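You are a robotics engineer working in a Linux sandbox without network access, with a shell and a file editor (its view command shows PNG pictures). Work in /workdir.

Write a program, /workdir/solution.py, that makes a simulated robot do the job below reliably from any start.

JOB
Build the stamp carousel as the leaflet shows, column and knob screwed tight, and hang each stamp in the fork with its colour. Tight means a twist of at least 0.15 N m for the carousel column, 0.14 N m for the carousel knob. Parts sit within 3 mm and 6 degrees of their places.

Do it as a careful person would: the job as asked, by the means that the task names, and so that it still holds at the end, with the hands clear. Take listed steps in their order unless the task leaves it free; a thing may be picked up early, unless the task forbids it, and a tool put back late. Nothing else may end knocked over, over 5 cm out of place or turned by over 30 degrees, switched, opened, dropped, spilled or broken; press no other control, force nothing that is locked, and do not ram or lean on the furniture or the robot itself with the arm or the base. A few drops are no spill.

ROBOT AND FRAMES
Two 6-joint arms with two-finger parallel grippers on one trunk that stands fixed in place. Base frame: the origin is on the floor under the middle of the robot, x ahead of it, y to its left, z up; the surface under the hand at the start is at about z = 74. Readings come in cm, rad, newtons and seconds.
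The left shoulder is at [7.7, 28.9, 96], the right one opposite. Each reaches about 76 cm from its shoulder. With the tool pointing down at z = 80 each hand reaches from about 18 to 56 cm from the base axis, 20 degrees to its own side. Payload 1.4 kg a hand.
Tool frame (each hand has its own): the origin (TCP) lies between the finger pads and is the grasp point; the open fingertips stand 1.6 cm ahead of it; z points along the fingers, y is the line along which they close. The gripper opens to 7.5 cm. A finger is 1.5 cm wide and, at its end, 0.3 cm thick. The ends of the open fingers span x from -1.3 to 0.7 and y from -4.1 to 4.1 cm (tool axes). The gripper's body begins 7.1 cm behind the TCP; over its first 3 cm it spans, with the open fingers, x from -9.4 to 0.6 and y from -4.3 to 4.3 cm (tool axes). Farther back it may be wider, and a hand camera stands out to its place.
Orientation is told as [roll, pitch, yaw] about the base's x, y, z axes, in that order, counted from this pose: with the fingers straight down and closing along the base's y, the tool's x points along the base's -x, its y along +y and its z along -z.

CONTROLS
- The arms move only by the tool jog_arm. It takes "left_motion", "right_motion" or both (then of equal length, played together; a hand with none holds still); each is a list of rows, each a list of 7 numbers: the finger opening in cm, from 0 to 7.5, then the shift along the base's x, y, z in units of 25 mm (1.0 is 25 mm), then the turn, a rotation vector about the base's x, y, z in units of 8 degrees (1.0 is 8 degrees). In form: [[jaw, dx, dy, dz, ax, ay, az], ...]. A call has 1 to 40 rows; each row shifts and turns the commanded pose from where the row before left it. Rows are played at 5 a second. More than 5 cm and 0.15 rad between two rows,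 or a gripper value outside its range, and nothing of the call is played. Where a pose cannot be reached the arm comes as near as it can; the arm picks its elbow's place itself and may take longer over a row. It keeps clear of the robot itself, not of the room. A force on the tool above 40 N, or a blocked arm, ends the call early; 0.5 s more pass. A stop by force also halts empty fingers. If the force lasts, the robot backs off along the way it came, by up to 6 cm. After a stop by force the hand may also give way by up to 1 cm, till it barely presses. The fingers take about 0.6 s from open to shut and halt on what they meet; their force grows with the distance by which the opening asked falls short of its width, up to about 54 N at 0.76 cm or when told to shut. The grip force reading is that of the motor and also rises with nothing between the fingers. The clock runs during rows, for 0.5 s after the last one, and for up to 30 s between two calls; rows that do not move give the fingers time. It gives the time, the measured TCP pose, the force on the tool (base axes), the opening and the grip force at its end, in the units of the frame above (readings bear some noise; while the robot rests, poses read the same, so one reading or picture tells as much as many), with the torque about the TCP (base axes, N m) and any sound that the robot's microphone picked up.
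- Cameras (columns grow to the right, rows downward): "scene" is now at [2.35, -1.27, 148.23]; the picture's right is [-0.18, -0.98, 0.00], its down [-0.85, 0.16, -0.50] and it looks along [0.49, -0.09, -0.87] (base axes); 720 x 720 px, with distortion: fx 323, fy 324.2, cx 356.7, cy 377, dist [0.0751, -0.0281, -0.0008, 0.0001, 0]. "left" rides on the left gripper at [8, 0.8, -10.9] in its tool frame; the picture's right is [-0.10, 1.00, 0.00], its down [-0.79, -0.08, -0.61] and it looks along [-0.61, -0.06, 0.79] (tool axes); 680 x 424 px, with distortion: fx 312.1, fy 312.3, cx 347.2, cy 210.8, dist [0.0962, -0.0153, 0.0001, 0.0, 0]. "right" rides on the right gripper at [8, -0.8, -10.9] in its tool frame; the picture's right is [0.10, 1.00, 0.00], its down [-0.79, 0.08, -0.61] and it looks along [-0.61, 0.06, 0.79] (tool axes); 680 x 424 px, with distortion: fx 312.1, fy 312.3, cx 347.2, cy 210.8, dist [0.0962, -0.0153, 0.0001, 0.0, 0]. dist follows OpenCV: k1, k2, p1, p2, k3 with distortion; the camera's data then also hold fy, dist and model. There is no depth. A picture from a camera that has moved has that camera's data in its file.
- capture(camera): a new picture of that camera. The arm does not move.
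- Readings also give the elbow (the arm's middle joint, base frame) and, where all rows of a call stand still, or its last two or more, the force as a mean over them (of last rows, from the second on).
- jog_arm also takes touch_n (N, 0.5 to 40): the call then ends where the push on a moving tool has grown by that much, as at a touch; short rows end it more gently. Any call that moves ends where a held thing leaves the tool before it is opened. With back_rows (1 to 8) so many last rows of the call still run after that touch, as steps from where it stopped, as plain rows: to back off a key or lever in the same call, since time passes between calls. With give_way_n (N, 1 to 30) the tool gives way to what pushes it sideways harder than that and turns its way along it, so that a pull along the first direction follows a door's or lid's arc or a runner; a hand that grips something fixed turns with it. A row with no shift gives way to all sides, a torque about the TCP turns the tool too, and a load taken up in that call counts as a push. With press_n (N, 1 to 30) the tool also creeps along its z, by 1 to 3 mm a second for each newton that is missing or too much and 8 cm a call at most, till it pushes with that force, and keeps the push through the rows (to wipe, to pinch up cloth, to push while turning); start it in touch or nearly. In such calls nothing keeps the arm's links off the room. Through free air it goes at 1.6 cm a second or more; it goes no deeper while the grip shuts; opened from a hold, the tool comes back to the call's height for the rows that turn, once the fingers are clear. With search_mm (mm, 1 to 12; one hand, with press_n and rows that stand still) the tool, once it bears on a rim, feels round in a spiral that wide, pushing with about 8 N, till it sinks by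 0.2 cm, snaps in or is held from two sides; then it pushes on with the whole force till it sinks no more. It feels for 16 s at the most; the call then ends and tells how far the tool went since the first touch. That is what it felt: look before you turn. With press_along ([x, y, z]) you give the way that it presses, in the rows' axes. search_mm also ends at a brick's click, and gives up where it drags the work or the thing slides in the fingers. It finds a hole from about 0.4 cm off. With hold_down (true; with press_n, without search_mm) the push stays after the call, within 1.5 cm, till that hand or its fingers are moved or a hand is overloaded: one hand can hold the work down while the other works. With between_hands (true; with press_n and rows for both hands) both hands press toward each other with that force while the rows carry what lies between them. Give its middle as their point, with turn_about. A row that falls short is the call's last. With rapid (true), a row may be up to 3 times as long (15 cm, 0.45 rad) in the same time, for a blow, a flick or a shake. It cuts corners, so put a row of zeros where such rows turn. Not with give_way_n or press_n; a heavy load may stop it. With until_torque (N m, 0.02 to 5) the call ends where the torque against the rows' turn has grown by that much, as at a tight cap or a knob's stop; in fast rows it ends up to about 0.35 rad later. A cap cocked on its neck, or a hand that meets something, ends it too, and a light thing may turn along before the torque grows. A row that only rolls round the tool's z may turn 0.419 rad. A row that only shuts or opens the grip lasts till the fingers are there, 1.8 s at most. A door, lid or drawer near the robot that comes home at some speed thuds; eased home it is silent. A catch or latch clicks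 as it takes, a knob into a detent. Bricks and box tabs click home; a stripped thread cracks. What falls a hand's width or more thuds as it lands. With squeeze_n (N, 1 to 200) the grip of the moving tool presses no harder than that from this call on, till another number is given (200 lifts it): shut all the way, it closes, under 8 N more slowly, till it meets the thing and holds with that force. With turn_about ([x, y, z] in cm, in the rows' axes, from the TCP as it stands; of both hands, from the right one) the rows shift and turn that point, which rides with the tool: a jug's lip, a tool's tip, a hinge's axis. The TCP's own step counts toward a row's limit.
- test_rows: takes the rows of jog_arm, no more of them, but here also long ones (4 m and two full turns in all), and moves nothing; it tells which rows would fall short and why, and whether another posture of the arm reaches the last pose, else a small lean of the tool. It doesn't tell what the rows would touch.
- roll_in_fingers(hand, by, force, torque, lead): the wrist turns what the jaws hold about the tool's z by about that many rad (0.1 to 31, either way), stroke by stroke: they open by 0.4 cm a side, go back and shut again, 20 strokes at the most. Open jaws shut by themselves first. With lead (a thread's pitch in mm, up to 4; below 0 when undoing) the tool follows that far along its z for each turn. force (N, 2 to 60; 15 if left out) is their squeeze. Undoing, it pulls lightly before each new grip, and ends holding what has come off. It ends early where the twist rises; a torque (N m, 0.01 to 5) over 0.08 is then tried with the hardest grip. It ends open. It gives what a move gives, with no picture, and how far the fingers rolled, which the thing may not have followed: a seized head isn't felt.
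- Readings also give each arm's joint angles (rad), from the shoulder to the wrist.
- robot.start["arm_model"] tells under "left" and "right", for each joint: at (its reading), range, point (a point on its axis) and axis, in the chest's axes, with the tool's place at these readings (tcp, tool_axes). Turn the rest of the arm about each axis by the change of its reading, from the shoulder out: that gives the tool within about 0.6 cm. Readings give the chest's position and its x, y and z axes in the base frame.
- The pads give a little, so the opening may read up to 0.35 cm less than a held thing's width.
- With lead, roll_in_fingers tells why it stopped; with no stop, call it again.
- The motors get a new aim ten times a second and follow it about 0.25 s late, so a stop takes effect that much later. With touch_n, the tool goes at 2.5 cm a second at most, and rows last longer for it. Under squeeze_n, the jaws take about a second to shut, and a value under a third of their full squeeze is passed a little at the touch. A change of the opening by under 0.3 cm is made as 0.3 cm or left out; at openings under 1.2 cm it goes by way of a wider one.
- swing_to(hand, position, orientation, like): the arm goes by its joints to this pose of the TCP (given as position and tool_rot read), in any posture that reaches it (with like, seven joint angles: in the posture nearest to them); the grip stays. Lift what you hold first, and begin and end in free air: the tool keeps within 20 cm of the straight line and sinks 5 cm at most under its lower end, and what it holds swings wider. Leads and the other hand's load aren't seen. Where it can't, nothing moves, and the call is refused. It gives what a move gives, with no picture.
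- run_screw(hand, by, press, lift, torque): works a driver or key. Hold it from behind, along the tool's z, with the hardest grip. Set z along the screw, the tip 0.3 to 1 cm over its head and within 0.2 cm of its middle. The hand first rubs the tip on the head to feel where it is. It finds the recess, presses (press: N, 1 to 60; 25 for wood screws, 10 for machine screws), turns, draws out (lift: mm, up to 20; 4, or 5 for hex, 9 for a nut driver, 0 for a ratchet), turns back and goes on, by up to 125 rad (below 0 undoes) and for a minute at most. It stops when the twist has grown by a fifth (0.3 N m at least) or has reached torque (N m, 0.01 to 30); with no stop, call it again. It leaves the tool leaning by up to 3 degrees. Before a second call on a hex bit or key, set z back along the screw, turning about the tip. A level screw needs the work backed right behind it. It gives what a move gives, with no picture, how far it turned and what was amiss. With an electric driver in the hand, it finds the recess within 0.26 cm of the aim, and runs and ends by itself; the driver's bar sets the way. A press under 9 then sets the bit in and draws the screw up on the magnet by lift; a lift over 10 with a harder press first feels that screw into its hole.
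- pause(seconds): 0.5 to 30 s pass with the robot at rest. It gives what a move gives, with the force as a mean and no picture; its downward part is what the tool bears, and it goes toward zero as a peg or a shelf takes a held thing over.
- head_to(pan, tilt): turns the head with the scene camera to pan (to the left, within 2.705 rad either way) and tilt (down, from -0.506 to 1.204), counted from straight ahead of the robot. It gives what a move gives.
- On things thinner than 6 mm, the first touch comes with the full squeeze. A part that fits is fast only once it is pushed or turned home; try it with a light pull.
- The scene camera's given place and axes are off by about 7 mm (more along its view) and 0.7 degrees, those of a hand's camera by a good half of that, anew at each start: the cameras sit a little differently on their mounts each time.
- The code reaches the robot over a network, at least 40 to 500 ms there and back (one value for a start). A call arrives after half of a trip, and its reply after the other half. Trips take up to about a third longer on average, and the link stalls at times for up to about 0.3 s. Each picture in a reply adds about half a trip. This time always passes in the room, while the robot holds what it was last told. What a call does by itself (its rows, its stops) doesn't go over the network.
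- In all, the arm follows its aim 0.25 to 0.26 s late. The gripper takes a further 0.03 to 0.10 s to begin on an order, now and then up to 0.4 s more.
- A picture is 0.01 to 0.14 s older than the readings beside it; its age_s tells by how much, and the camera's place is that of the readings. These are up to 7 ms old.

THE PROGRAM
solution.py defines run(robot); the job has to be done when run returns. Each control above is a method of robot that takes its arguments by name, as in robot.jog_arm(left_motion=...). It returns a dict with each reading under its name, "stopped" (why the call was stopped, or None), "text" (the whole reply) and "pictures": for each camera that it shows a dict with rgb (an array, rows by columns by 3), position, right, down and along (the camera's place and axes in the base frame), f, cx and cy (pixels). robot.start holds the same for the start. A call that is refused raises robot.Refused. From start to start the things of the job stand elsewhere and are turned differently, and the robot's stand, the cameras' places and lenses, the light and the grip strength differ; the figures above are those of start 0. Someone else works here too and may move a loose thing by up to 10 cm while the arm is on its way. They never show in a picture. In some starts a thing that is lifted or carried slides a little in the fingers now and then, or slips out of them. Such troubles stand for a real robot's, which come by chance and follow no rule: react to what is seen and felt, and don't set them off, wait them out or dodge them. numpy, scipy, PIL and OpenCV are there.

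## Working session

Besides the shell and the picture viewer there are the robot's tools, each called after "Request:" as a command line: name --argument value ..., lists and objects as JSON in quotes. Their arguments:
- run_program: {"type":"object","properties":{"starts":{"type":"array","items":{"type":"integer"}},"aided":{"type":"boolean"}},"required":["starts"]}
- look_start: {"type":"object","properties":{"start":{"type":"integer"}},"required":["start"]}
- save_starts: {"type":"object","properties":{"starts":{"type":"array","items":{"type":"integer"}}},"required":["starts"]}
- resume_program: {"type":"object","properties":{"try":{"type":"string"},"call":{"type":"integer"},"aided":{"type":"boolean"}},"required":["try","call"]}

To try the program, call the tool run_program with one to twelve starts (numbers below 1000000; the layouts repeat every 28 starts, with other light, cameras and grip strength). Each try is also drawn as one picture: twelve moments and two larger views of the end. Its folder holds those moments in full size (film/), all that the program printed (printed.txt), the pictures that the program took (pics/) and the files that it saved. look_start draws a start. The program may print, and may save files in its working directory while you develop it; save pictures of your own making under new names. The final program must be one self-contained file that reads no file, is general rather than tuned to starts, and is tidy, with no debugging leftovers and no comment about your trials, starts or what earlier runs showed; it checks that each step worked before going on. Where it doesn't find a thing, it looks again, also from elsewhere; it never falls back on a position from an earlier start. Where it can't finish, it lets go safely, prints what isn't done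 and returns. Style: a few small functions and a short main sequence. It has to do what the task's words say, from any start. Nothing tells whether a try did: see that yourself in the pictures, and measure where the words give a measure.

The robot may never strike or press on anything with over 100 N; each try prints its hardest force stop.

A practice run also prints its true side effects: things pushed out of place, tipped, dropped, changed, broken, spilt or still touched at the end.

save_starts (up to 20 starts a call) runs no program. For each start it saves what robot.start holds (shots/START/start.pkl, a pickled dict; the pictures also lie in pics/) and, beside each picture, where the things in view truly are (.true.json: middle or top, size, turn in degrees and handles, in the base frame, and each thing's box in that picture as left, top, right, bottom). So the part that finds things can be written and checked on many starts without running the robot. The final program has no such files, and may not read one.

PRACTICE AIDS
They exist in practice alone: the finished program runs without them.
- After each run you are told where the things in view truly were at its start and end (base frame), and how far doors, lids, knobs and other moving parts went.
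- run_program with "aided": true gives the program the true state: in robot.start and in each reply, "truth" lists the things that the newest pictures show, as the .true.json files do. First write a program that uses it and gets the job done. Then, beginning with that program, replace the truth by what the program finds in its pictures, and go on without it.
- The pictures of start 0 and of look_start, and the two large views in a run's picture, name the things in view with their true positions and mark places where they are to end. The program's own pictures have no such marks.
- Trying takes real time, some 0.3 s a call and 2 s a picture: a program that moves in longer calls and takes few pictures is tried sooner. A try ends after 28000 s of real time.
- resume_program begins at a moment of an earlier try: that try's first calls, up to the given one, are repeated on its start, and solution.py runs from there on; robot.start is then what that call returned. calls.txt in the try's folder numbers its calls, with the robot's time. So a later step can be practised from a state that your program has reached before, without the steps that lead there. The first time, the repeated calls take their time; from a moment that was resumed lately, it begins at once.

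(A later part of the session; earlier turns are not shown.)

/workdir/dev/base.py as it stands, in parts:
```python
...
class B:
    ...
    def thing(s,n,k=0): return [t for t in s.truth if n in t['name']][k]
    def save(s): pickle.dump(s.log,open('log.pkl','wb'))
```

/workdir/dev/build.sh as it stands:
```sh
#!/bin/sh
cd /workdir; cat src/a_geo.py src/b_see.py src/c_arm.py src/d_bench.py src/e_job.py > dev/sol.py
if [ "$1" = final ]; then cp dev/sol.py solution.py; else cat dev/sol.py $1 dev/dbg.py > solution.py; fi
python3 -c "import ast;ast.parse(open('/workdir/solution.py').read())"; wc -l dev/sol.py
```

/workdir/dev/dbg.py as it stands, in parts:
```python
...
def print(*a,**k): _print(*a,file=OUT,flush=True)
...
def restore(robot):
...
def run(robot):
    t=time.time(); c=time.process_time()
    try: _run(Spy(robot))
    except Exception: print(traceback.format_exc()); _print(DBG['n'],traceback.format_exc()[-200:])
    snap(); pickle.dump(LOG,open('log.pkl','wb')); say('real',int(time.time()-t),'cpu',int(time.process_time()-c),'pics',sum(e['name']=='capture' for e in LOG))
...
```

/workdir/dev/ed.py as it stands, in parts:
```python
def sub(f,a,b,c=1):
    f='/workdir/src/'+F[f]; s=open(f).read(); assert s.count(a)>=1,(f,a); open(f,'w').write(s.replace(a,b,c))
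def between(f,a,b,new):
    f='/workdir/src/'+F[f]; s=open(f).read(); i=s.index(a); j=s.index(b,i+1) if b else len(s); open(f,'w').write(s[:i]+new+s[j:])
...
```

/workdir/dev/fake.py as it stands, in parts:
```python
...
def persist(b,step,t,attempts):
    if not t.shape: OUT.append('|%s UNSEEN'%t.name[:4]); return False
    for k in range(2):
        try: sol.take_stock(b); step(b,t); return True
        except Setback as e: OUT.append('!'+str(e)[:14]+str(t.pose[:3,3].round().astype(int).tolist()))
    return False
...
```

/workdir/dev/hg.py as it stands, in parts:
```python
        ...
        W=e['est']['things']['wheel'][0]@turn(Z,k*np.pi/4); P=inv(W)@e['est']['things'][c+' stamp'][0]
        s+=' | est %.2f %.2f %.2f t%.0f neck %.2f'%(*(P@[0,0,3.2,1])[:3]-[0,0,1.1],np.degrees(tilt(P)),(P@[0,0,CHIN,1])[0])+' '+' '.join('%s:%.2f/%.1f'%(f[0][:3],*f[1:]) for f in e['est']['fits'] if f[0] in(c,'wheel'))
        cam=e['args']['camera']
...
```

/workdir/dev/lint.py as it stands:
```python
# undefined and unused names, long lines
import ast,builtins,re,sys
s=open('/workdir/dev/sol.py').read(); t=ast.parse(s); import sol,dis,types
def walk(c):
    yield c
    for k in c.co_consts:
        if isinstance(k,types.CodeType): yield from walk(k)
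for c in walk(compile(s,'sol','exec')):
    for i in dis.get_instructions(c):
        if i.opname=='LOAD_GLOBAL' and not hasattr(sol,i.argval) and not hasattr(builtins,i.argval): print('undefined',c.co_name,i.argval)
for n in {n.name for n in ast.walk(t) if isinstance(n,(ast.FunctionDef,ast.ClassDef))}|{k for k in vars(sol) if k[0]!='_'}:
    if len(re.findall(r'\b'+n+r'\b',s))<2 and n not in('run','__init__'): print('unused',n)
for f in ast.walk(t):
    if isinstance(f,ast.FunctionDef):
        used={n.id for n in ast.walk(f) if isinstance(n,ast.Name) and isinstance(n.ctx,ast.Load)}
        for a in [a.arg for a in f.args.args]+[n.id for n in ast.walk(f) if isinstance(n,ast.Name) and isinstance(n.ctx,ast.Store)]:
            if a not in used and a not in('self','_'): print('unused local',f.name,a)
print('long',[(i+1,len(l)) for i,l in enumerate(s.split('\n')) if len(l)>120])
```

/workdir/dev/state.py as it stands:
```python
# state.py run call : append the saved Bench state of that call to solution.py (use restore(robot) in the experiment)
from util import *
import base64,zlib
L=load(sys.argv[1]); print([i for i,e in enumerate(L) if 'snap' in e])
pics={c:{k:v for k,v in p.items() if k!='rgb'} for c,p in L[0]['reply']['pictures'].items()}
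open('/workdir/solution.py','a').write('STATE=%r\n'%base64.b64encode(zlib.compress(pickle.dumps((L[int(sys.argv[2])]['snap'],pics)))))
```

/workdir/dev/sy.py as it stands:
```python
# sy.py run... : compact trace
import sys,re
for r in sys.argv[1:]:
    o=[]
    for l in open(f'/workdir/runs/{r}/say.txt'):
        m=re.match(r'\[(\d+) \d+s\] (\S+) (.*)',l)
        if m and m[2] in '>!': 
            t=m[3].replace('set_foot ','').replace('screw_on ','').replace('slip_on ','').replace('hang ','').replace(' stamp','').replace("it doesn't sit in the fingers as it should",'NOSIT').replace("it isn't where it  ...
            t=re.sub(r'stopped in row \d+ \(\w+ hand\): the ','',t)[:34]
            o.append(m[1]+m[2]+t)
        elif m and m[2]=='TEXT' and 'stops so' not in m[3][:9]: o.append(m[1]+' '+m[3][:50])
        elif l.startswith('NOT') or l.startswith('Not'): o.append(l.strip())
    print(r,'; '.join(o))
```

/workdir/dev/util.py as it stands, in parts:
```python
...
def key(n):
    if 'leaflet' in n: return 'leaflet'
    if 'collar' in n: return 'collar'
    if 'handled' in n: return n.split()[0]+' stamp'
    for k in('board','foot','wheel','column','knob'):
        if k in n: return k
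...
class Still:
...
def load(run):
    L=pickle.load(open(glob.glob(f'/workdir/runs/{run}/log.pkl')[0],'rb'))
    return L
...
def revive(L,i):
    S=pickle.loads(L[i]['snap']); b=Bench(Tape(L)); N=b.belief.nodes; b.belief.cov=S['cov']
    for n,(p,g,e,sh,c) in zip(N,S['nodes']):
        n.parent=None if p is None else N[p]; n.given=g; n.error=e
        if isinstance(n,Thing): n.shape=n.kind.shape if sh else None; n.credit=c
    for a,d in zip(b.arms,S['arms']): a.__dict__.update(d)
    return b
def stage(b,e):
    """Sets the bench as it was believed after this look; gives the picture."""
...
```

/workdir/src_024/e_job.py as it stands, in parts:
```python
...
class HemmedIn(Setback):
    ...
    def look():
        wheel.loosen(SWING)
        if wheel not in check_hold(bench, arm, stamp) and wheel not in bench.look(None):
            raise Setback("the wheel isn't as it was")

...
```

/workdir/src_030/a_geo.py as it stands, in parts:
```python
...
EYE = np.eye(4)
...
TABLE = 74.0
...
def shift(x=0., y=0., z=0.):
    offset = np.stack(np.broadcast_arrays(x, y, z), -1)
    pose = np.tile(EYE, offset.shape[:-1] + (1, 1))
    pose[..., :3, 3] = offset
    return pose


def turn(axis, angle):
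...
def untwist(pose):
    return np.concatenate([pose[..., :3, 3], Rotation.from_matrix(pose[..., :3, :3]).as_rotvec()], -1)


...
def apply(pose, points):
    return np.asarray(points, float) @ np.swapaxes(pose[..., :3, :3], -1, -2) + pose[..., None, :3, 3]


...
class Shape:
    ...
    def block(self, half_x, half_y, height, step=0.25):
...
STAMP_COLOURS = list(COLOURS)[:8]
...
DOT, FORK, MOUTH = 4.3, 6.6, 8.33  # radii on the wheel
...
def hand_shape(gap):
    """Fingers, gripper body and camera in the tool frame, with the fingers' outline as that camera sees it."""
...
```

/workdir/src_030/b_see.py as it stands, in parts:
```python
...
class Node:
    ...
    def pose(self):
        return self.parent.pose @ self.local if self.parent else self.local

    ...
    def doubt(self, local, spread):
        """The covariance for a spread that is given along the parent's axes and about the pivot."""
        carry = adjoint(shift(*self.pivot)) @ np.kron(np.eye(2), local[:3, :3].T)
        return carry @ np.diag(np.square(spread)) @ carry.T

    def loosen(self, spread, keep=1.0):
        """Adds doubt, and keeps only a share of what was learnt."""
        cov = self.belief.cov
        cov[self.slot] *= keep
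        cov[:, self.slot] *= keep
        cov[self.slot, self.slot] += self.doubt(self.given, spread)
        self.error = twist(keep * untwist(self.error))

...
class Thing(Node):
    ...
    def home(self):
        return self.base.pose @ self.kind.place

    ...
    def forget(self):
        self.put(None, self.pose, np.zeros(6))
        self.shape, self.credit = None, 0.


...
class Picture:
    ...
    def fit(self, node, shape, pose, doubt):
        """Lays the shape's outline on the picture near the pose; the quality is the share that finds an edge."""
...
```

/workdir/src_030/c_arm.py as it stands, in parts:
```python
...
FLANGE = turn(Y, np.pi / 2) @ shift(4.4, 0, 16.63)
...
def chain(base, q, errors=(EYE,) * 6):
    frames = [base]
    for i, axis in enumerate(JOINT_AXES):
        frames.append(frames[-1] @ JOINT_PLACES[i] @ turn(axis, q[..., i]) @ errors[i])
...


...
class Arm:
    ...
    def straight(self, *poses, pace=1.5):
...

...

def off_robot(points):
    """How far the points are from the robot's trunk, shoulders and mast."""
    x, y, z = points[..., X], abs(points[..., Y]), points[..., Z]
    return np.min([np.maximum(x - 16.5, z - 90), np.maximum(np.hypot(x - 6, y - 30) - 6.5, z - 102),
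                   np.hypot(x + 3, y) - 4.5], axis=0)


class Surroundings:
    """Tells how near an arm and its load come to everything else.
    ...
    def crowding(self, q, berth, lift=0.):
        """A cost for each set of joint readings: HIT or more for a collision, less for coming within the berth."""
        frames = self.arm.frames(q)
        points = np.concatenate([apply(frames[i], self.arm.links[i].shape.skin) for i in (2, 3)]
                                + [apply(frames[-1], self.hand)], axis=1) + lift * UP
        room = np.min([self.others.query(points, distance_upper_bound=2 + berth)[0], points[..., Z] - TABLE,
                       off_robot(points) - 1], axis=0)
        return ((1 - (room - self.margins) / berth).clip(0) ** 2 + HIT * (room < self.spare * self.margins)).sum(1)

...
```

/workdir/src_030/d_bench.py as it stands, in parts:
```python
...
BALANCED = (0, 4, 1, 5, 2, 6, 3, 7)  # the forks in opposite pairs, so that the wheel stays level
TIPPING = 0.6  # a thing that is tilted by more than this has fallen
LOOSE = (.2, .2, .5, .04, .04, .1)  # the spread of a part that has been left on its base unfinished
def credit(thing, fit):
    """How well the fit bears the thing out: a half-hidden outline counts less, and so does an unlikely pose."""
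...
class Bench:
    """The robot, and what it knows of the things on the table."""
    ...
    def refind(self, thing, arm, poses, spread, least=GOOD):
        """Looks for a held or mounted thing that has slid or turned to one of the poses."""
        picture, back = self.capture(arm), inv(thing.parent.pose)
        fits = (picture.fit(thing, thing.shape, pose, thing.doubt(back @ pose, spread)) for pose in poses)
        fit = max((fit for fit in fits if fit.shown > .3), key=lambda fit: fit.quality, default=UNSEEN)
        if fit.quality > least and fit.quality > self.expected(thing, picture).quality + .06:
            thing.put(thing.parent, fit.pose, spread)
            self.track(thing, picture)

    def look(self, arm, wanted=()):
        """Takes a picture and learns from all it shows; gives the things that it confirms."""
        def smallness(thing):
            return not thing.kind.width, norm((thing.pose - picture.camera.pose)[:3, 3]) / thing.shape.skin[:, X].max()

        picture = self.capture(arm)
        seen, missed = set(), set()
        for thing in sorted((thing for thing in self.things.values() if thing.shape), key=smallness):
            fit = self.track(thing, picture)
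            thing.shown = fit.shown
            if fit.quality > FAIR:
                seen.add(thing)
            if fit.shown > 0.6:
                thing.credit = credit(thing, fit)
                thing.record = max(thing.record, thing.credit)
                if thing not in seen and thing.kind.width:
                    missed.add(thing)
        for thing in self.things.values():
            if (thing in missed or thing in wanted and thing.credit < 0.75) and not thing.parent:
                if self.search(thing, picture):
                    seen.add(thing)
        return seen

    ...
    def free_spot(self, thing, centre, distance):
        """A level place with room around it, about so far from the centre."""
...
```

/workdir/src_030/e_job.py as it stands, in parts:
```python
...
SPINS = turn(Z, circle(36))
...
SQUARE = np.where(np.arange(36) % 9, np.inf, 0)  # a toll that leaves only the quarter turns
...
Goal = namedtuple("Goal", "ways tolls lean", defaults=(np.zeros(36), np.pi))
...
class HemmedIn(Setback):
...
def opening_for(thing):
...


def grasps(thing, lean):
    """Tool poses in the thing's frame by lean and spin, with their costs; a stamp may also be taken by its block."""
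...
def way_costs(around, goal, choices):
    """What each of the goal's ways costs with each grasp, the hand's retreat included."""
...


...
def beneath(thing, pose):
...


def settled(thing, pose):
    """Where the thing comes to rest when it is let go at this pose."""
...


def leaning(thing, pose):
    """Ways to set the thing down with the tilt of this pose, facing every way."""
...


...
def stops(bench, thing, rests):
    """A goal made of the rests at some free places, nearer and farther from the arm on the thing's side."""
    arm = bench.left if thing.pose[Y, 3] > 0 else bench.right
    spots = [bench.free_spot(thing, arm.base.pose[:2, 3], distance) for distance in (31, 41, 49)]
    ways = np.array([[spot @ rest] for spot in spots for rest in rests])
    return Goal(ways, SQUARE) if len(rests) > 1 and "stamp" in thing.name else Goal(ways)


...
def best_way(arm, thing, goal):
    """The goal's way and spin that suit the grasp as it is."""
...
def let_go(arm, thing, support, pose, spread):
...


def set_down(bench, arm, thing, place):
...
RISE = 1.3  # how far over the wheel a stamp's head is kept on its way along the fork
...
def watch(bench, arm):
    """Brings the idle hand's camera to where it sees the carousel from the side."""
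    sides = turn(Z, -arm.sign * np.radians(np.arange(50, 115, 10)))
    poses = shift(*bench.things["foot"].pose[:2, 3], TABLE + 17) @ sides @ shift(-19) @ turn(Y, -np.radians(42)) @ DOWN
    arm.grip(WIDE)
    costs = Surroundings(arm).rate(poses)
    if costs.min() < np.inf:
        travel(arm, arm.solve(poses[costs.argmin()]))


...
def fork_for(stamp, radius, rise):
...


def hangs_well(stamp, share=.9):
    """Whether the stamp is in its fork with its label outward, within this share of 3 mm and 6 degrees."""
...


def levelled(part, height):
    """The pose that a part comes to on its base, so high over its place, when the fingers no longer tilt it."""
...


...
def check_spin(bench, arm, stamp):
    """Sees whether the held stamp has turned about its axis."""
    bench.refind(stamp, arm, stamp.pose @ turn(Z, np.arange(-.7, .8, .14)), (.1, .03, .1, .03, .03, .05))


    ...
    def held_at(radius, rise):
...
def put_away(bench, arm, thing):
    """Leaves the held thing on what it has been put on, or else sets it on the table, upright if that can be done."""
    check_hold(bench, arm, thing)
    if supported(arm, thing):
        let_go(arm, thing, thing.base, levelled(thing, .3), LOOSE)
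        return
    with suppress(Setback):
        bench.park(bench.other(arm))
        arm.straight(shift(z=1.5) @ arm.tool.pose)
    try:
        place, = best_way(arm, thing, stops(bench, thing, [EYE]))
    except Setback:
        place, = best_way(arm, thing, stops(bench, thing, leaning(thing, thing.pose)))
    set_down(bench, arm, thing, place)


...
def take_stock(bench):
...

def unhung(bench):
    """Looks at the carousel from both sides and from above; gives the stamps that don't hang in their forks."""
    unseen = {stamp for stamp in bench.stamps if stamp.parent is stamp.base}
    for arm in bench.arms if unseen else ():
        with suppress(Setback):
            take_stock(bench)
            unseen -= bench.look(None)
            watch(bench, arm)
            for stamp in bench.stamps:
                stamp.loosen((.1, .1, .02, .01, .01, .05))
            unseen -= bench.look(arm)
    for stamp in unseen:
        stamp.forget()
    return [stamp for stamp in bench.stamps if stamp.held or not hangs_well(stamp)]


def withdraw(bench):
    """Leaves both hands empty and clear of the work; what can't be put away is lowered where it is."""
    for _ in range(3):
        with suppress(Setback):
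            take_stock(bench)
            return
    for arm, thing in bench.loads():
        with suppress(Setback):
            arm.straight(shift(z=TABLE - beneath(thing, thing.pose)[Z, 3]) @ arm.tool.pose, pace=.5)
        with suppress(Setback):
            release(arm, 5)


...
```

```bash
cd /workdir/dev; cat > t3.py <<'E'
from util import *
R=pickle.load(open('qq.pkl','rb')); Q=np.array([r[2] for r in R]); ok=np.isfinite(Q).all((1,2)); R=[r for r,o in zip(R,ok) if o]; Q=Q[ok]
def skel(q,g):
    F=chain(shift(6,30*g,96),q); T=F[-1]@FLANGE
    P=np.stack([F[1][:,:3,3],F[2][:,:3,3],F[3][:,:3,3],F[4][:,:3,3],T[:,:3,3]],1)
    s=np.linspace(0,1,9)[None,None,:,None]; return (P[:,:-1,None]*(1-s)+P[:,1:,None]*s).reshape(len(q),-1,3),T
A,TA=skel(Q[:,0],1); B,TB=skel(Q[:,1],-1)
D=np.array([norm(a[:,None]-b,axis=2).ravel() for a,b in zip(A.astype('f4'),B.astype('f4'))]); d=D.min(1); w=D.argmin(1)
bad=np.array([bool(r[3]) for r in R]); H=hand_shape(4.7).skin
def show(i):
    dd,j=cKDTree(apply(TA[i],H)).query(apply(TB[i],H)); k=dd.argmin()
    print(R[i][0],R[i][1],'BAD'*int(bad[i]),'skel %.1f'%d[i],divmod(w[i]//36,9),divmod(w[i]%36,9),'skin %.1f'%dd[k],H[j[k]],H[k])
seen=set()
for i in np.flatnonzero(bad):
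    if (R[i][0],R[i][1]//15) not in seen and R[i][1]<480: seen.add((R[i][0],R[i][1]//15)); show(i)
seen=set()
for i in np.argsort(d):
    if not bad[i] and R[i][0] not in seen and len(seen)<8: seen.add(R[i][0]); show(i)
E
python3 t3.py | sed 's/np.int64//g'
```

```text
025_start9 48 BAD skel 10.7 ((3), (8)) ((3), (5)) skin 0.6 [-3.35 -2.35 -1.58] [-9.4  4.8 -6.2]
025_start9 60 BAD skel 10.6 ((3), (8)) ((3), (6)) skin 0.2 [-6.4  -2.35 -4.8 ] [ -9.4   4.8 -10.1]
026_start18 462 BAD skel 13.6 ((2), (1)) ((0), (2)) skin 13.3 [  0.6   4.8 -10.1] [ 0.62  4.6  -4.8 ]
029_start62 178 BAD skel 14.3 ((3), (8)) ((3), (2)) skin 5.2 [-9.4  -2.18 -6.2 ] [ -7.8   3.4 -19. ]
030_start95 458 BAD skel 14.9 ((3), (8)) ((3), (2)) skin 4.9 [-0.83 -2.7   1.23] [-9.4   2.18 -9.04]
030_start95 470 BAD skel 14.9 ((3), (8)) ((3), (2)) skin 4.9 [-0.83 -2.7   1.23] [-9.4   2.18 -9.04]
025_start9 65  skel 10.6 ((3), (8)) ((3), (6)) skin 0.2 [-6.4  -2.35 -4.8 ] [ -9.4   4.8 -10.1]
023_start16 183  skel 14.1 ((3), (8)) ((3), (2)) skin 5.0 [-0.5  -2.35  1.6 ] [-9.4  4.6 -7.1]
029_start62 167  skel 14.3 ((3), (8)) ((3), (2)) skin 5.2 [-9.4  -2.18 -6.2 ] [ -7.8   3.4 -19. ]
024_start8 156  skel 14.5 ((3), (8)) ((3), (3)) skin 4.8 [-9.4  -0.44 -6.2 ] [ -7.8   3.4 -19. ]
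030_start95 603  skel 14.7 ((3), (8)) ((3), (3)) skin 4.7 [-0.83 -2.7   1.23] [-9.4   2.18 -9.04]
029_start44 156  skel 14.7 ((3), (8)) ((3), (3)) skin 5.1 [-0.5   2.35  1.6 ] [-9.4  4.6 -7.1]
030_start106 442  skel 14.8 ((3), (7)) ((3), (8)) skin 2.8 [ -9.4   4.8 -10.1] [-9.4  4.8 -6.2]
030_start105 157  skel 14.9 ((3), (8)) ((3), (3)) skin 5.4 [-0.5  -2.35  1.6 ] [-9.4  4.8 -6.2]
```

```bash
cd /workdir/dev; sed -i "s/s+=' | est %.2f %.2f %.2f t%.0f neck %.2f'%(\*(P@\[0,0,3.2,1\])\[:3\]-\[0,0,1.1\],np.degrees(tilt(P)),(P@\[0,0,CHIN,1\])\[0\])/s+=' | est %.2f %.2f %.2f t%.0f s%.0f'%(*(P@[0,0,3.2,1])[:3]-[0,0,1.1],np.degrees(tilt(P)),(np.degrees(np.arctan2(P[1,0],P[0,0]))+45)%90-45)/" hg.py; python3 hg.py 030_start92 green 669 757 | cut -c1-150; python3 hg.py 030_start105 orange 518 546 | cut -c1-150;  python3 hg.py 030_start105 orange 706 723 | cut -c1-150
```

```text
669 s true -2.05 51.32 -8.70 s-20 t0 w-150/t0 | est -2.11 51.47 -8.80 t0 s-20 whe:0.82/0.7 gre:0.59/0.7
671 l true -2.05 51.32 -8.70 s-20 t0 w-150/t0 | est -2.11 51.46 -8.79 t0 s-20 gre:0.76/1.0 z[ 0.2 -0.1 -1. ] y[ 0.3  0.9 -0. ]
673 l true -2.05 51.32 -8.70 s-20 t0 w-150/t0 | est -2.12 51.46 -8.79 t0 s-20 gre:0.72/1.0 z[ 0.2 -0.1 -1. ] y[0.3 0.9 0. ]
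676 l true -2.05 51.32 -5.60 s-20 t1 w-150/t0 | est -2.16 51.48 -5.69 t1 s-19 gre:0.83/0.8 z[ 0.2 -0.1 -1. ] y[ 0.3  0.9 -0. ]
678 l true 3.39 48.01 -6.30 s-16 t0 w-150/t0 | est 3.47 48.11 -6.34 t0 s-15 gre:0.68/0.8 z[ 0.   0.3 -1. ] y[-1.   0.3  0. ]
683 l true 3.73 47.90 -8.70 s-15 t0 w-150/t0 | est 3.67 48.05 -8.79 t0 s-16 gre:0.81/1.0 z[ 0.   0.3 -1. ] y[-1.   0.3  0. ]
685 l true 3.73 47.90 -8.70 s-15 t0 w-150/t0 | est 3.68 48.04 -8.79 t0 s-16 gre:0.76/1.0 z[ 0.5 -0.1 -0.9] y[0.3 1.  0. ]
687 l true 3.73 47.90 -8.70 s-15 t0 w-150/t0 | est 3.67 48.03 -8.78 t0 s-16 gre:0.74/1.0 z[ 0.5 -0.1 -0.9] y[0.3 1.  0. ]
692 l true 3.63 47.87 -5.60 s-15 t1 w-150/t0 | est 3.64 47.92 -5.69 t1 s-16 gre:0.74/0.8 z[ 0.5 -0.1 -0.9] y[ 0.3  1.  -0. ]
694 l true 10.26 -0.05 -1.20 s0 t1 w-150/t0 | est 10.32 -0.03 -1.29 t1 s-1 gre:0.73/0.4 z[ 0.5 -0.  -0.9] y[ 0.  1. -0.]
695 s true 10.26 -0.05 -1.20 s0 t1 w-150/t0 | est 10.32 -0.02 -1.31 t2 s-1 whe:0.93/0.6
696 l true 10.26 -0.05 -1.20 s0 t1 w-150/t0 | est 10.26 -0.01 -1.28 t3 s33 gre:0.81/0.4 z[ 0.5 -0.  -0.9] y[ 0.  1. -0.]
699 l true 6.84 -0.03 -0.70 s-32 t2 w-150/t0 | est 6.93 -0.02 -0.67 t3 s0 whe:0.86/0.4 gre:0.89/0.3 z[ 0.4 -0.3 -0.8] y[ 0.5  0.8 -0. ]
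706 l true 6.53 -0.01 -2.00 s-32 t1 w-150/t0 | est 6.60 0.04 -1.98 t0 s0 whe:0.86/0.4 gre:0.76/0.2 z[ 0.4 -0.3 -0.9] y[ 0.5  0.8 -0. ]
710 l true 6.53 -0.01 -2.20 s-32 t0 w-150/t0 | est 6.62 0.03 -2.23 t0 s0 whe:0.85/0.4 gre:1.00/0.2 z[ 0.4 -0.3 -0.9] y[ 0.5  0.8 -0. ]
713 s true 6.53 -0.01 -2.20 s-32 t0 w-150/t0 | est 6.58 0.05 -2.23 t0 s0 whe:0.85/0.7 gre:0.95/0.4
714 s true 6.53 -0.01 -2.20 s-32 t0 w-150/t0 | est 6.58 0.06 -2.23 t0 s0 whe:0.85/0.7 gre:0.95/0.4
716 r true 6.53 -0.01 -2.20 s-32 t0 w-150/t0 | est 6.56 0.07 -2.21 t0 s1 whe:0.80/0.2 gre:0.52/0.9 z[ 0.   0.3 -1. ] y[-1.   0.1 -0. ]
718 r true 6.53 -0.01 -2.20 s-32 t0 w-150/t0 | est 6.56 0.06 -2.21 t0 s2 gre:0.53/0.7 z[ 0.   0.3 -1. ] y[-1.   0.1 -0. ]
723 r true 6.53 -0.01 -2.20 s-32 t0 w-150/t0 | est 6.56 0.07 -2.21 t0 s2 whe:0.79/0.1 gre:0.65/0.9 z[ 0.   0.3 -1. ] y[-1.   0.1  0. ]
725 r true 6.53 -0.01 -2.20 s-32 t0 w-150/t0 | est 6.56 0.07 -2.21 t0 s2 whe:0.91/0.2 z[ 0.2  0.1 -1. ] y[-0.2  1.   0. ]
726 r true 6.53 -0.01 -2.20 s-32 t0 w-150/t0 | est 6.56 0.07 -2.21 t0 s2  z[ 0.2  0.1 -1. ] y[-0.2  1.   0. ]
729 r true 6.51 0.01 -2.20 s-32 t0 w-153/t0 | est 6.56 0.07 -2.21 t0 s2 whe:0.60/0.3 z[ 0.2  0.1 -1. ] y[-0.2  1.   0. ]
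735 r true 6.58 0.14 -2.20 s-32 t0 w-153/t0 | est 6.56 0.07 -2.21 t0 s2 whe:0.53/0.3 z[ 0.2  0.  -1. ] y[-0.2  1.   0. ]
739 r true 6.58 0.14 -2.20 s-32 t0 w-153/t0 | est 6.56 0.07 -2.21 t0 s2 whe:0.80/0.4 z[ 0.2  0.  -1. ] y[-0.2  1.   0. ]
742 s true 6.58 0.14 -2.20 s-32 t0 w-153/t0 | est 6.56 0.07 -2.21 t0 s2 whe:0.86/0.7 gre:0.95/0.4
743 s true 6.58 0.14 -2.20 s-32 t0 w-153/t0 | est 6.56 0.07 -2.21 t0 s2 whe:0.86/0.7 gre:0.95/0.4
744 s true 6.58 0.14 -2.20 s-32 t0 w-153/t0 | est 6.56 0.07 -2.21 t0 s2 whe:0.86/0.7 gre:0.95/0.4
747 l true 6.58 0.14 -2.20 s-32 t0 w-153/t0 | est 6.55 0.04 -2.21 t1 s2 whe:0.59/0.5 gre:0.93/0.3 z[ 0.3 -0.6 -0.7] y[0.9 0.5 0. ]
750 s true 6.58 0.14 -2.20 s-32 t0 w-153/t0 | est 6.54 0.05 -2.21 t1 s2 whe:0.87/0.7 gre:0.93/0.4
751 s true 6.58 0.14 -2.20 s-32 t0 w-153/t0 | est 6.54 0.06 -2.21 t1 s2 whe:0.87/0.7 gre:0.93/0.4
754 r true 6.58 0.14 -2.20 s-32 t0 w-153/t0 | est 6.61 0.07 -2.21 t1 s1 whe:0.69/0.5 gre:0.71/0.7 z[-0.1  0.7 -0.7] y[-1.  -0.1 -0. ]
518 s true 29.38 8.37 -8.70 s24 t0 w-123/t0 | est 29.39 8.60 -8.78 t0 s26 whe:0.82/0.9 ora:0.83/1.0
520 r true 29.38 8.37 -8.70 s24 t0 w-123/t0 | est 29.39 8.62 -8.77 t0 s26 whe:0.63/0.1 ora:0.65/1.0 z[-0.  0. -1.] y[-0.6 -0.8 -0. ]
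522 r true 29.38 8.37 -8.70 s24 t0 w-123/t0 | est 29.39 8.61 -8.76 t0 s26 ora:0.70/1.0 z[ 0.  0. -1.] y[-0.6 -0.8 -0. ]
525 r true 29.38 8.37 -5.60 s24 t1 w-123/t0 | est 29.39 8.58 -5.66 t1 s25 ora:0.69/0.7 z[ 0.  0. -1.] y[-0.6 -0.8 -0. ]
527 r true 10.37 -0.26 -0.60 s0 t1 w-123/t0 | est 10.46 -0.19 -0.62 t1 s-0 whe:0.90/0.4 ora:0.81/0.7 z[-0. -0. -1.] y[-0.5  0.9 -0. ]
528 r true 10.37 -0.26 -0.60 s0 t1 w-123/t0 | est 10.46 -0.19 -0.62 t1 s-0  z[-0. -0. -1.] y[-0.5  0.9 -0. ]
533 r true 6.45 0.06 -1.00 s0 t2 w-123/t0 | est 6.52 0.07 -0.93 t0 s0 whe:0.95/0.4 ora:0.82/0.2 z[-0. -0. -1.] y[-0.5  0.9 -0. ]
539 r true 6.55 0.04 -1.90 s-1 t1 w-123/t0 | est 6.63 0.06 -1.87 t0 s-1 whe:0.90/0.4 ora:0.95/0.2 z[-0. -0. -1.] y[-0.5  0.9 -0. ]
543 r true 6.50 0.09 -2.20 s9 t0 w-134/t0 | est 6.56 -0.00 -2.24 t0 s-1 whe:0.82/0.5 ora:0.96/0.3 z[-0. -0. -1.] y[-0.7  0.8  0. ]
708 s true 6.51 -0.05 -2.20 s8 t0 w-131/t0 | est 6.56 0.03 -2.21 t0 s-1 whe:0.86/0.7 ora:1.00/0.4
709 s true 6.51 -0.05 -2.20 s8 t0 w-131/t0 | est 6.56 0.03 -2.21 t1 s-1 whe:0.83/0.7 ora:1.00/0.4
710 s true 6.51 -0.05 -2.20 s8 t0 w-131/t0 | est 6.56 0.03 -2.21 t1 s-1 whe:0.85/0.7 ora:1.00/0.4
713 l true 6.51 -0.05 -2.20 s8 t0 w-131/t0 | est 6.56 0.03 -2.21 t1 s-1 whe:0.72/0.5 z[ 0.7  0.1 -0.7] y[-0.1  1.   0. ]
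716 s true 6.51 -0.05 -2.20 s8 t0 w-131/t0 | est 6.57 0.04 -2.21 t1 s-1 whe:0.84/0.7 ora:1.00/0.4
717 s true 6.51 -0.05 -2.20 s8 t0 w-131/t0 | est 6.57 0.04 -2.21 t1 s-1 whe:0.85/0.7 ora:1.00/0.4
720 r true 6.51 -0.05 -2.20 s8 t0 w-131/t0 | est 6.53 0.03 -2.21 t0 s5 whe:0.46/0.5 ora:0.77/1.0 z[-0.6  0.3 -0.8] y[-0.4 -0.9  0. ]
```

```bash
cd /workdir/dev; cat > sp4.py <<'E'
# spin scan on hung stamps in all hand pictures
from util import *
from multiprocessing import Pool
def job(run):
    L=load(run); b=Bench(Still(0)); R=[]
    for i,e in enumerate(L):
        if 'est' not in e or e['args']['camera']=='scene': continue
        T={key(t['name']):t for t in e['reply'].get('truth',[])}; pic=None
        for f in e['est']['fits']:
            if f[0] not in STAMP_COLOURS or f[2]<.5: continue
            c=f[0]; t=T.get(c+' stamp'); P,par=e['est']['things'][c+' stamp']
            if not t or not par or abs(t['centre'][2]-84.3)>.15 or t['tilt']>1: continue
            err=lambda P:(t['yaw']-np.degrees(np.arctan2(P[1,0],P[0,0]))+45)%90-45
            pic=pic or stage(b,e); th=b.things[c+' stamp']
            def ft(P1,sp): return pic.fit(th,th.shape,P1,th.doubt(EYE,[.12,.12,.06,.015,.015,sp]))
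            f0=ft(P,.015); fs=[ft(P@turn(Z,a),.05) for a in np.arange(-.7,.8,.14)]; f1=max(fs,key=lambda f:credit(th,f)); f2=ft(P@turn(Z,np.radians(err(P)+8)),.015); f3=ft(P@turn(Z,np.radians(err(P)+8)),.1); f4=ft(P,.1)
            if all(x.pose is not None for x in (f1,f3,f4)): R.append((int(run.split('t')[-1]),i,len(L)-i,norm((P-pic.camera.pose)[:3,3]),f[2],err(P),err(f1.pose),f0.quality,credit(th,f1)-credit(th,f0),credit(th,f1)-credit(th,f2),err(f3.pose),err(f4.pose)))
    return R
if __name__=='__main__':
    R=np.array(sum(Pool(2).map(job,sys.argv[1:]),[])); np.save('sp4.npy',R)
E
time python3 sp4.py $(ls ../runs | grep ^030) 029_start45 029_start62 029_start47; cat > sp5.py <<'E'
import numpy as np
np.set_printoptions(precision=2,suppress=True,linewidth=200)
R=np.load('sp4.npy')
for fin in (0,1):
  for lo,hi in ((.45,.65),(.65,.85),(.85,2)):
    r=R[(R[:,4]>lo)&(R[:,4]<=hi)&((R[:,2]<15)==fin)]; sw=r[:,8]>.06
    print(fin,lo,len(r),'med',np.median(abs(r[:,[5,6,10,11]]),0),'>4:',(abs(r[:,[5,6,10,11]])>4).sum(0),'switch',sw.sum(),'bad',(sw&(abs(r[:,6])>4)).sum(),'gain if 8 off',np.percentile(r[:,9],[10,50]))
print(R[(R[:,8]>.06)&(abs(R[:,6])>4)|(abs(R[:,5])>6)])
E
python3 sp5.py
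```

```text
0 0.45 179 med [0.58 1.54 1.18 0.73] >4: [ 0 28 25  2] switch 23 bad 3 gain if 8 off [0.03 0.11]
0 0.65 137 med [0.62 1.41 0.91 0.57] >4: [ 7 13  8  6] switch 18 bad 0 gain if 8 off [0.04 0.11]
0 0.85 78 med [0.65 1.57 1.01 0.65] >4: [ 2 11  9  5] switch 10 bad 3 gain if 8 off [0.03 0.09]
1 0.45 16 med [0.74 1.17 1.58 0.95] >4: [0 4 4 0] switch 2 bad 2 gain if 8 off [0.01 0.09]
1 0.65 22 med [1.   2.03 1.94 1.23] >4: [1 7 3 1] switch 3 bad 1 gain if 8 off [0.02 0.07]
1 0.85 83 med [0.56 1.96 0.96 0.68] >4: [0 8 3 0] switch 1 bad 1 gain if 8 off [0.03 0.07]
[[109.   601.   154.    24.34   0.5   -0.22  -4.29   0.88   0.07   0.16  -2.36   0.52]
 [111.   697.    11.    39.72   0.5    0.73 -13.63   0.9    0.1    0.04  -5.92  -1.01]
 [ 84.   585.   154.    44.69   0.9   -1.4   21.73   0.52   0.11   0.05  -8.99  -5.  ]
 [ 84.   588.   151.    45.12   1.    -1.57  20.74   0.5    0.11   0.06  -9.39  -5.54]
 [ 87.   542.   245.    41.11   0.8   10.45   2.44   0.7    0.06   0.04  -1.38   5.74]
 [ 87.   542.   245.    41.21   0.9   -0.23  -5.32   0.68   0.07   0.11  -3.37  -0.49]
 [ 89.   699.     4.    29.16   0.9   -1.23  -6.64   0.74   0.07   0.04  -5.06  -1.61]
 [ 92.   716.    42.    32.69   0.9  -32.53  -0.83   0.52   0.32   0.09  -1.   -36.87]
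 [ 92.   718.    40.    30.43   0.7  -33.04  -2.28   0.57   0.21   0.12  -1.13 -34.67]
 [ 92.   723.    35.    31.35   0.9  -33.2   -0.59   0.6    0.3    0.13  -0.81 -39.12]
 [ 92.   754.     4.    34.16   0.7  -32.61   5.12   0.69   0.19   0.09   1.18 -30.22]
 [ 93.   743.    11.    35.55   0.5   -0.15  -4.14   0.64   0.09   0.06  -1.53  -1.25]
 [ 45.   808.   106.    18.46   0.5    0.85   4.65   0.89   0.08   0.12  -0.89   1.2 ]
 [ 45.   863.    51.    18.28   0.7   20.49   1.06   0.6    0.23   0.19   0.13   6.8 ]
 [ 45.   867.    47.    22.43   0.7   14.19  13.36   0.75   0.06   0.12  -3.24  12.2 ]
 [ 45.   873.    41.    22.57   0.8   12.35   2.02   0.64   0.17   0.11   0.99   2.24]
 [ 45.   875.    39.    18.6    0.8   11.84  -0.67   0.58   0.14   0.15  -0.12   3.24]
 [ 62.   792.    47.    36.21   0.5   -0.17  33.38   0.79   0.07   0.11  -1.69   1.91]]
real	1m4.239s
user	1m52.281s
sys	0m3.485s
```

```bash
cd /workdir/dev; cat > e1.py <<'E'
from ed import *
sub('c','''def off_robot(points):
    """How far the points are from the robot's trunk, shoulders and mast."""
    x, y, z = points[..., X], abs(points[..., Y]), points[..., Z]
    return np.min([np.maximum(x - 16.5, z - 90), np.maximum(np.hypot(x - 6, y - 30) - 6.5, z - 102),
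                   np.hypot(x + 3, y) - 4.5], axis=0)
''','''def off_robot(arm, points):
    """How far points of the arm are from the trunk, the shoulders, the mast and the room where the other hand parks."""
    x, y, z = points[..., X], abs(points[..., Y]), points[..., Z]
    return np.min([np.maximum(x - 16.5, z - 90), np.maximum(np.hypot(x - 6, y - 30) - 6.5, z - 102),
                   np.hypot(x + 3, y) - 4.5, norm(points - (28, -35 * arm.sign, 104), axis=-1) - 16], axis=0)
''')
sub('c','off_robot(points) - 1','off_robot(self.arm, points) - 1')
sub('e','''    """A goal made of the rests at some free places, nearer and farther from the arm on the thing's side."""
    arm = bench.left if thing.pose[Y, 3] > 0 else bench.right
''','''    """A goal made of the rests at some free places, nearer and farther from the arm that has or is by the thing."""
    arm = max(bench.arms, key=lambda arm: (thing.parent is arm.tool, arm.sign * thing.pose[Y, 3]))
''')
sub('e','''        let_go(arm, thing, thing.base, levelled(thing, .3), LOOSE)
        return
''','''        return let_go(arm, thing, thing.base, levelled(thing, .3), LOOSE)
    if beneath(thing, thing.pose)[Z, 3] < TABLE + 1:
        return let_go(arm, thing, None, settled(thing, thing.pose), LOOSE)
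''')
sub('e','''        place, = best_way(arm, thing, stops(bench, thing, leaning(thing, thing.pose)))
    set_down(bench, arm, thing, place)
''','''        place, = best_way(arm, thing, stops(bench, thing, leaning(thing, thing.pose)))
    return set_down(bench, arm, thing, place)
''')
sub('e','sides @ shift(-19)','sides @ shift(-20)')
sub('d','.quality + .06','.quality + .12')
sub('e','''    """Sees whether the held stamp has turned about its axis."""
    bench.refind(''','''    """Sees whether the held or hanging stamp has turned about its axis, if the last look showed its block."""
    if stamp.shown > .6:
        bench.refind(''')
between('e','def unhung(bench):','def withdraw','''def inspect(bench, arm, stamps):
    """Sees from the side how the stamps hang; gives all that was seen."""
    watch(bench, arm)
    bench.look(arm)
    for stamp in stamps:
        check_spin(bench, arm, stamp)
        stamp.loosen((.1, .1, .02, .01, .01, .1 * (stamp.shown > .6)))
    return bench.look(arm)


def unhung(bench):
    """Looks at the carousel from both sides and from above; gives the stamps that don't hang in their forks."""
    hung, seen = [stamp for stamp in bench.stamps if stamp.parent is stamp.base], set()
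    for arm in bench.arms if hung else ():
        with suppress(Setback):
            take_stock(bench)
            seen |= bench.look(None)
            seen |= inspect(bench, arm, hung)
    for stamp in set(hung) - seen:
        stamp.forget()
    return [stamp for stamp in bench.stamps if stamp.held or not hangs_well(stamp)]


''')
E
PYTHONPATH=. python3 e1.py; ./build.sh; python3 lint.py; cat ed.py; grep -n -A3 "return \[stamp for stamp in bench.stamps if stamp.held" ../src/e_job.py; python3 sy.py $(ls ../runs | grep ^030) | sed 's/; [0-9]*>red.*//' | grep '!'| cut -c1-600
```

```text
1780 dev/sol.py
long []
def sub(f,a,b,c=1):
    f='/workdir/src/'+F[f]; s=open(f).read(); assert s.count(a)>=1,(f,a); open(f,'w').write(s.replace(a,b,c))
def between(f,a,b,new):
    f='/workdir/src/'+F[f]; s=open(f).read(); i=s.index(a); j=s.index(b,i+1) if b else len(s); open(f,'w').write(s[:i]+new+s[j:])
F=dict(a='a_geo.py',b='b_see.py',c='c_arm.py',d='d_bench.py',e='e_job.py')
609:    return [stamp for stamp in bench.stamps if stamp.held or not hangs_well(stamp)]
610-
611-
612-def withdraw(bench):
030_start93 17>foot; 24>set_down left foot; 34>foot; 34>column; 187>c1; 220>wheel; 228!wheel held thing left the tool; th; 234>hunt wheel; 236>wheel; 276>c2; 318>knob
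030_start95 17>foot; 29>set_down right foot; 39>foot; 39>column; 170>c1; 203>wheel; 245>c2; 282>knob; 282!knob no hand can get at it; 283>hunt knob; 288>knob; 297>set_down right knob
```

```bash
cd /workdir/dev; cat > e1.py <<'E'
from ed import *
sub('e','''    watch(bench, arm)
    bench.look(arm)
    for stamp in stamps:
        check_spin(bench, arm, stamp)
        stamp.loosen((.1, .1, .02, .01, .01, .1 * (stamp.shown > .6)))
''','''    watch(bench, arm)
    for stamp in stamps:
        stamp.loosen((.1, .1, .02, .01, .01, 0))
    bench.look(arm)
    for stamp in stamps:
        if stamp.shown > PLAINLY:
            check_spin(bench, arm, stamp)
            stamp.loosen((.05, .05, 0, 0, 0, .1))
''')
sub('e','''    """Sees whether the held or hanging stamp has turned about its axis, if the last look showed its block."""
    if stamp.shown > .6:
        bench.refind(''','''    """Sees whether the held or hanging stamp has turned far about its axis."""
    bench.refind(''')
sub('e','''    check_spin(bench, arm, stamp)
    arm.straight(held_at(MOUTH + 1.2''','''    if stamp.shown > PLAINLY:
        check_spin(bench, arm, stamp)
    arm.straight(held_at(MOUTH + 1.2''')
sub('d','''            if fit.shown > 0.6:''','''            if fit.shown > PLAINLY:''')
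sub('d','''TIPPING = 0.6''','''PLAINLY = 0.6  # a thing shows plainly if more than this share of its outline does
TIPPING = 0.6''')
E
PYTHONPATH=. python3 e1.py; cat > ex2.py <<'E'


def run(robot):
    bench = restore(robot)
    for t in bench.things.values():
        t.left_at=t.pose; t.record=.9
    for s in bench.stamps:
        s.signs=4.*np.eye(4)[np.argmin([abs(untwist(inv(s.home@SPINS[9*k])@s.pose)[5]) for k in range(4)])]
    stamps = unhung(bench)
    for _ in range(4):
        for stamp in stamps:
            persist(bench, hang, stamp, 2)
        stamps = stamps and unhung(bench)
    withdraw(bench)
    _print([s.name for s in stamps])
E
./build.sh ex2.py; python3 state.py 030_start92 757; tail -2 ../runs/030_start92/calls.txt | cut -c1-100; (python3 fake.py 030_start95 030_start84 030_start109 030_start97 030_start111 030_start106 > f1.txt 2>&1 &)
```

```text
1784 dev/sol.py
[17, 34, 169, 202, 240, 275, 440, 475, 505, 541, 589, 637, 669, 714, 757]
756 1471.7 s swing_to
757 1472.1 s capturecat: ex2.py: No such file or directory
```

```bash
cd /workdir/dev; ./build.sh dev/ex2.py; python3 state.py 030_start92 757
```

```text
1784 dev/sol.py
[17, 34, 169, 202, 240, 275, 440, 475, 505, 541, 589, 637, 669, 714, 757]
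```

Request:
resume_program --try "030_start92" --call 757 --aided true

```text
start 92: the program ran to its end; ended at 1592 s after 80 calls; force stops 0; side effects: none; picture: runs/031_start92/film.png
truly, at the start (base frame, cm): carousel foot middle [51.0, 11.0, 76.3], turned -90.0 degrees; brass collar middle [59.5, -16.1, 75.2], turned 54.0 degrees; brass collar middle [46.4, -5.4, 75.2], turned -156.0 degrees; red handled stamp middle [34.8, 32.5, 77.2], turned -77.0 degrees; orange handled stamp middle [46.2, -12.9, 77.8], turned -4.0 degrees; yellow handled stamp middle [53.0, 40.5, 77.8], turned -90.0 degrees; green handled stamp middle [44.1, 44.5, 77.8], turned -35.0 degrees; teal handled stamp middle [54.5, 48.2, 77.8], turned -133.0 degrees; blue handled stamp middle [61.6, -28.1, 77.4], turned -22.0 degrees; purple handled stamp middle [46.5, -22.0, 77.8], turned -90.0 degrees; pink handled stamp middle [53.0, -24.9, 77.8], turned -33.0 degrees; carousel wheel middle [51.0, 28.0, 76.5], turned -90.0 degrees; carousel column middle [47.0, -0.5, 81.4], turned -90.0 degrees; carousel knob middle [58.0, -8.5, 75.6], turned -169.0 degrees; stamp board middle [51.0, 11.0, 75.2], turned -90.0 degrees; stamp carousel leaflet middle [75.0, 16.8, 87.3], turned -97.0 degrees
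truly, at the end (base frame, cm): carousel foot middle [32.8, -5.6, 75.7], turned -131.0 degrees; brass collar middle [32.8, -5.6, 88.2], turned 88.0 degrees; red handled stamp middle [26.8, -8.8, 84.3], turned -59.0 degrees; orange handled stamp middle [30.8, -12.0, 84.3], turned -17.0 degrees; yellow handled stamp middle [35.9, -11.3, 84.3], turned 28.0 degrees; green handled stamp middle [39.1, -7.6, 84.3], turned 75.0 degrees; teal handled stamp middle [38.5, -2.5, 84.3], turned 118.0 degrees; blue handled stamp middle [34.5, 0.6, 84.3], turned 164.0 degrees; purple handled stamp middle [29.6, 0.0, 84.3], turned -153.0 degrees; pink handled stamp middle [26.3, -3.8, 84.3], turned -107.0 degrees; carousel wheel middle [32.8, -5.6, 86.5], turned -151.0 degrees; carousel column middle [32.8, -5.6, 83.0], turned 141.0 degrees; carousel knob middle [32.8, -5.6, 90.0], turned -58.0 degrees; stamp board middle [51.0, 11.0, 75.2], turned -90.0 degrees
[]
```

```bash
cd /workdir/dev; python3 sy.py 031_start92; cat f1.txt | cut -c1-300
```

```text
031_start92 22>refind green [('green', 0.86, 0.7); 26>green
start95 [32. -6.] 210s |foot R19 stop |colu |foot |colu R0 R0 |firs R25 |whee L24 |seco R14 |knob !no hand can ge[59, -26, 76] |knob !no hand can ge[59, -26, 76]
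start84 [33. -6.] 186s |foot R20 stop |colu |foot |colu R0 R0 |firs R24 |whee L25 |seco R19 |knob R0 R0 |red  !no hand can ge[30, 23, 74] |red  !no hand can ge[30, 23, 74] |teal L19 |oran R15 |blue R29 |yell L24 |purp R15 |gree L20 |pink R34 |red  L14 stop R45
start109 [33. -6.] 59s |foot R25 stop |colu |foot |colu R0 R0 |firs R19 |whee L24 |seco R20 |knob R35 stop R0 R0 |red  L4 stop L44 |teal L19 |oran R15 |blue R20 |yell L29 |purp R0 |gree L20 |pink R0
start97 [33. -6.] 82s |foot R20 stop |colu |foot |colu R0 R0 |firs R19 |whee L24 |seco R14 |knob R25 stop R0 R0 |red  L19 stop R19 |teal L19 |oran R10 |blue R24 |yell L30 |purp R14 |gree L20 |pink R35 stop R9
start111 [33. -6.] 203s |foot R19 stop |colu |foot |colu R0 R0 |firs R14 |whee L25 |seco R20 |knob R0 R0 |red  R60 |teal L14 |oran R5 |blue R25 |yell L30 |purp R4 |gree L20 |pink R12 stop R33 stop R14
start106 [33. -6.] 74s |foot L35 stop |colu |foot |colu R0 R0 |firs R19 |whee L24 |seco R34 |knob R34 stop R0 R0 |red  L4 stop R19 |teal L24 |oran R14 |blue R4 |yell L15 stop L30 |purp R14 |gree L19 |pink R10
```

```bash
cd /workdir/dev; cat > t1.py <<'E'
from util import *
L=load('030_start84'); b=revive(L,449); s=b.things['red stamp']
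W=b.things['wheel']; print(np.degrees(np.arctan2(W.pose[1,0],W.pose[0,0])),W.pose[:3,3])
g0=W.given
for ang in range(-180,180,15):
    W.given=g0; W.given=W.given@turn(Z,np.radians(ang)-np.arctan2(W.pose[1,0],W.pose[0,0]))
    goal=Goal(fork_for(s,[MOUTH+2.3,FORK],[RISE,.8])[None],SQUARE); o=[]
    for arm in b.arms:
        ch,c=grasps(s,np.pi); w=way_costs(Surroundings(arm,opening_for(s)),goal,ch)[0]; o.append('%d/%.0f'%(np.isfinite(w).sum(),(w+c).min()))
    print(ang,*o,end=' | ')
print([w[0,:3,3] for w in stops(b,s,[EYE]).ways])
E
python3 t1.py
```

```text
-124.22045275309954 [32.79 -6.54 85.47]
-180 73/1 155/1 | -165 26/1 190/1 | -150 3/6 225/1 | -135 0/inf 252/1 | -120 0/inf 266/1 | -105 0/inf 280/1 | -90 0/inf 288/1 | -75 0/inf 297/1 | -60 1/6 300/1 | -45 29/2 306/1 | -30 63/2 303/1 | -15 87/1 291/1 | 0 132/1 278/1 | 15 182/1 259/1 | 30 245/1 244/1 | 45 269/1 230/1 | 60 280/1 208/1 | 75 282/1 186/1 | 90 280/1 166/1 | 105 275/1 160/1 | 120 268/1 165/1 | 135 246/1 173/1 | 150 212/1 166/1 | 165 154/1 151/1 | [array([34., 16., 74.]), array([46., 39., 74.]), array([54., 40., 74.])]
```

```bash
cd /workdir/dev; cat > e1.py <<'E'
from ed import *
sub('e','''    """A goal made of the rests at some free places, nearer and farther from the arm that has or is by the thing."""
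''','''    """A goal made of the rests at some free places: nearer and farther from the thing's arm, and between the arms."""
''')
sub('e','''for distance in (31, 41, 49)]
''','''for distance in (31, 41, 49)]
    spots.append(bench.free_spot(thing, (41, 6), 0))
''')
E
PYTHONPATH=. python3 e1.py; ./build.sh; python3 lint.py; R=$(ls ../runs | grep -E '^0(30|29|27)'); echo $R | wc -w; (python3 fake.py 030_start84 030_start87 030_start89 030_start92 030_start93 > f1.txt 2>&1 &  python3 fake.py 030_start105 030_start108 029_start47 029_start60 029_start66 > f2.txt 2>&1; wait); cat f1.txt f2.txt | sed 's/|foot.*|seco/../' | cut -c1-260
```

```text
1785 dev/sol.py
long []
36
Still running in the background as job /tmp/bash_jobs.1000/ecda7cc7a367 (pid 12547).
```

```bash
cat /tmp/bash_jobs.1000/ecda7cc7a367/stdout | tail -10
```

```text
start84 [33. -6.] 70s .. R19 |knob R0 R0 |red  L5 stop R30 |teal L19 |oran R15 |blue R29 |yell L24 |purp R15 |gree L20 |pink R34
start87 [33. -6.] 229s .. R14 |knob R0 R0 |red  L10 stop R19 |teal L20 |oran R14 |blue R32 stop R33 stop R19 |yell L29 |purp R15 |gree L20 |pink R19
start89 [33. -6.] 83s .. R5 |knob R23 stop R0 R0 |red  L20 stop R29 |teal L19 |oran R5 |blue R21 |yell L14 stop L29 |purp R14 |gree L20 |pink R14
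start92 [32. -6.] 66s .. R19 |knob R29 stop R0 R0 |red  L29 |teal L29 |oran R9 |blue R35 |yell L19 stop R34 |purp R9 |gree L29 |pink R14
start93 [33. -6.] 100s .. R9 |knob R0 R0 |red  L19 stop R29 |teal L4 |oran R14 |blue R40 stop L20 |yell L9 stop L30 |purp R15 |gree L24 |pink R24
start105 [33. -6.] 108s .. R20 |knob R21 stop R0 R0 |red  L14 stop R20 |teal L19 |oran R14 |blue R19 |yell L29 |purp R10 |gree L20 |pink R25 stop R9
start108 [33. -6.] 76s .. R34 |knob R25 stop R0 R0 |red  L19 stop R25 |teal L31 |oran R15 |blue R20 |yell L30 |purp R5 |gree L20 |pink R24
start47 [33. -6.] 231s .. R20 |knob R40 stop R0 R0 |red  L5 stop R25 |teal L15 stop L33 stop L24 |oran R5 |blue R24 |yell L29 stop R30 |purp R10 |gree L33 stop L20 |pink R15
start60 [33. -6.] 302s .. R20 |knob R36 stop R0 R0 |red  L20 stop R30 |teal L15 |oran R10 |blue R10 |yell L29 |purp R0 |gree L14 stop L48 stop L25 |pink R23
start66 [33. -6.] 161s .. R19 |knob R45 stop R0 R0 |red  L43 stop R24 |teal L30 |oran R15 |blue R41 stop L43 stop L10 |yell L29 stop R25 |purp R20 |gree L29 |pink R20
```

```bash
cd /workdir; python3 -c "
from PIL import Image
im=Image.open('runs/031_start92/film.png'); im.crop((0,600,1280,1000)).save('view/a.png')"
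```

```text
(no output)
```

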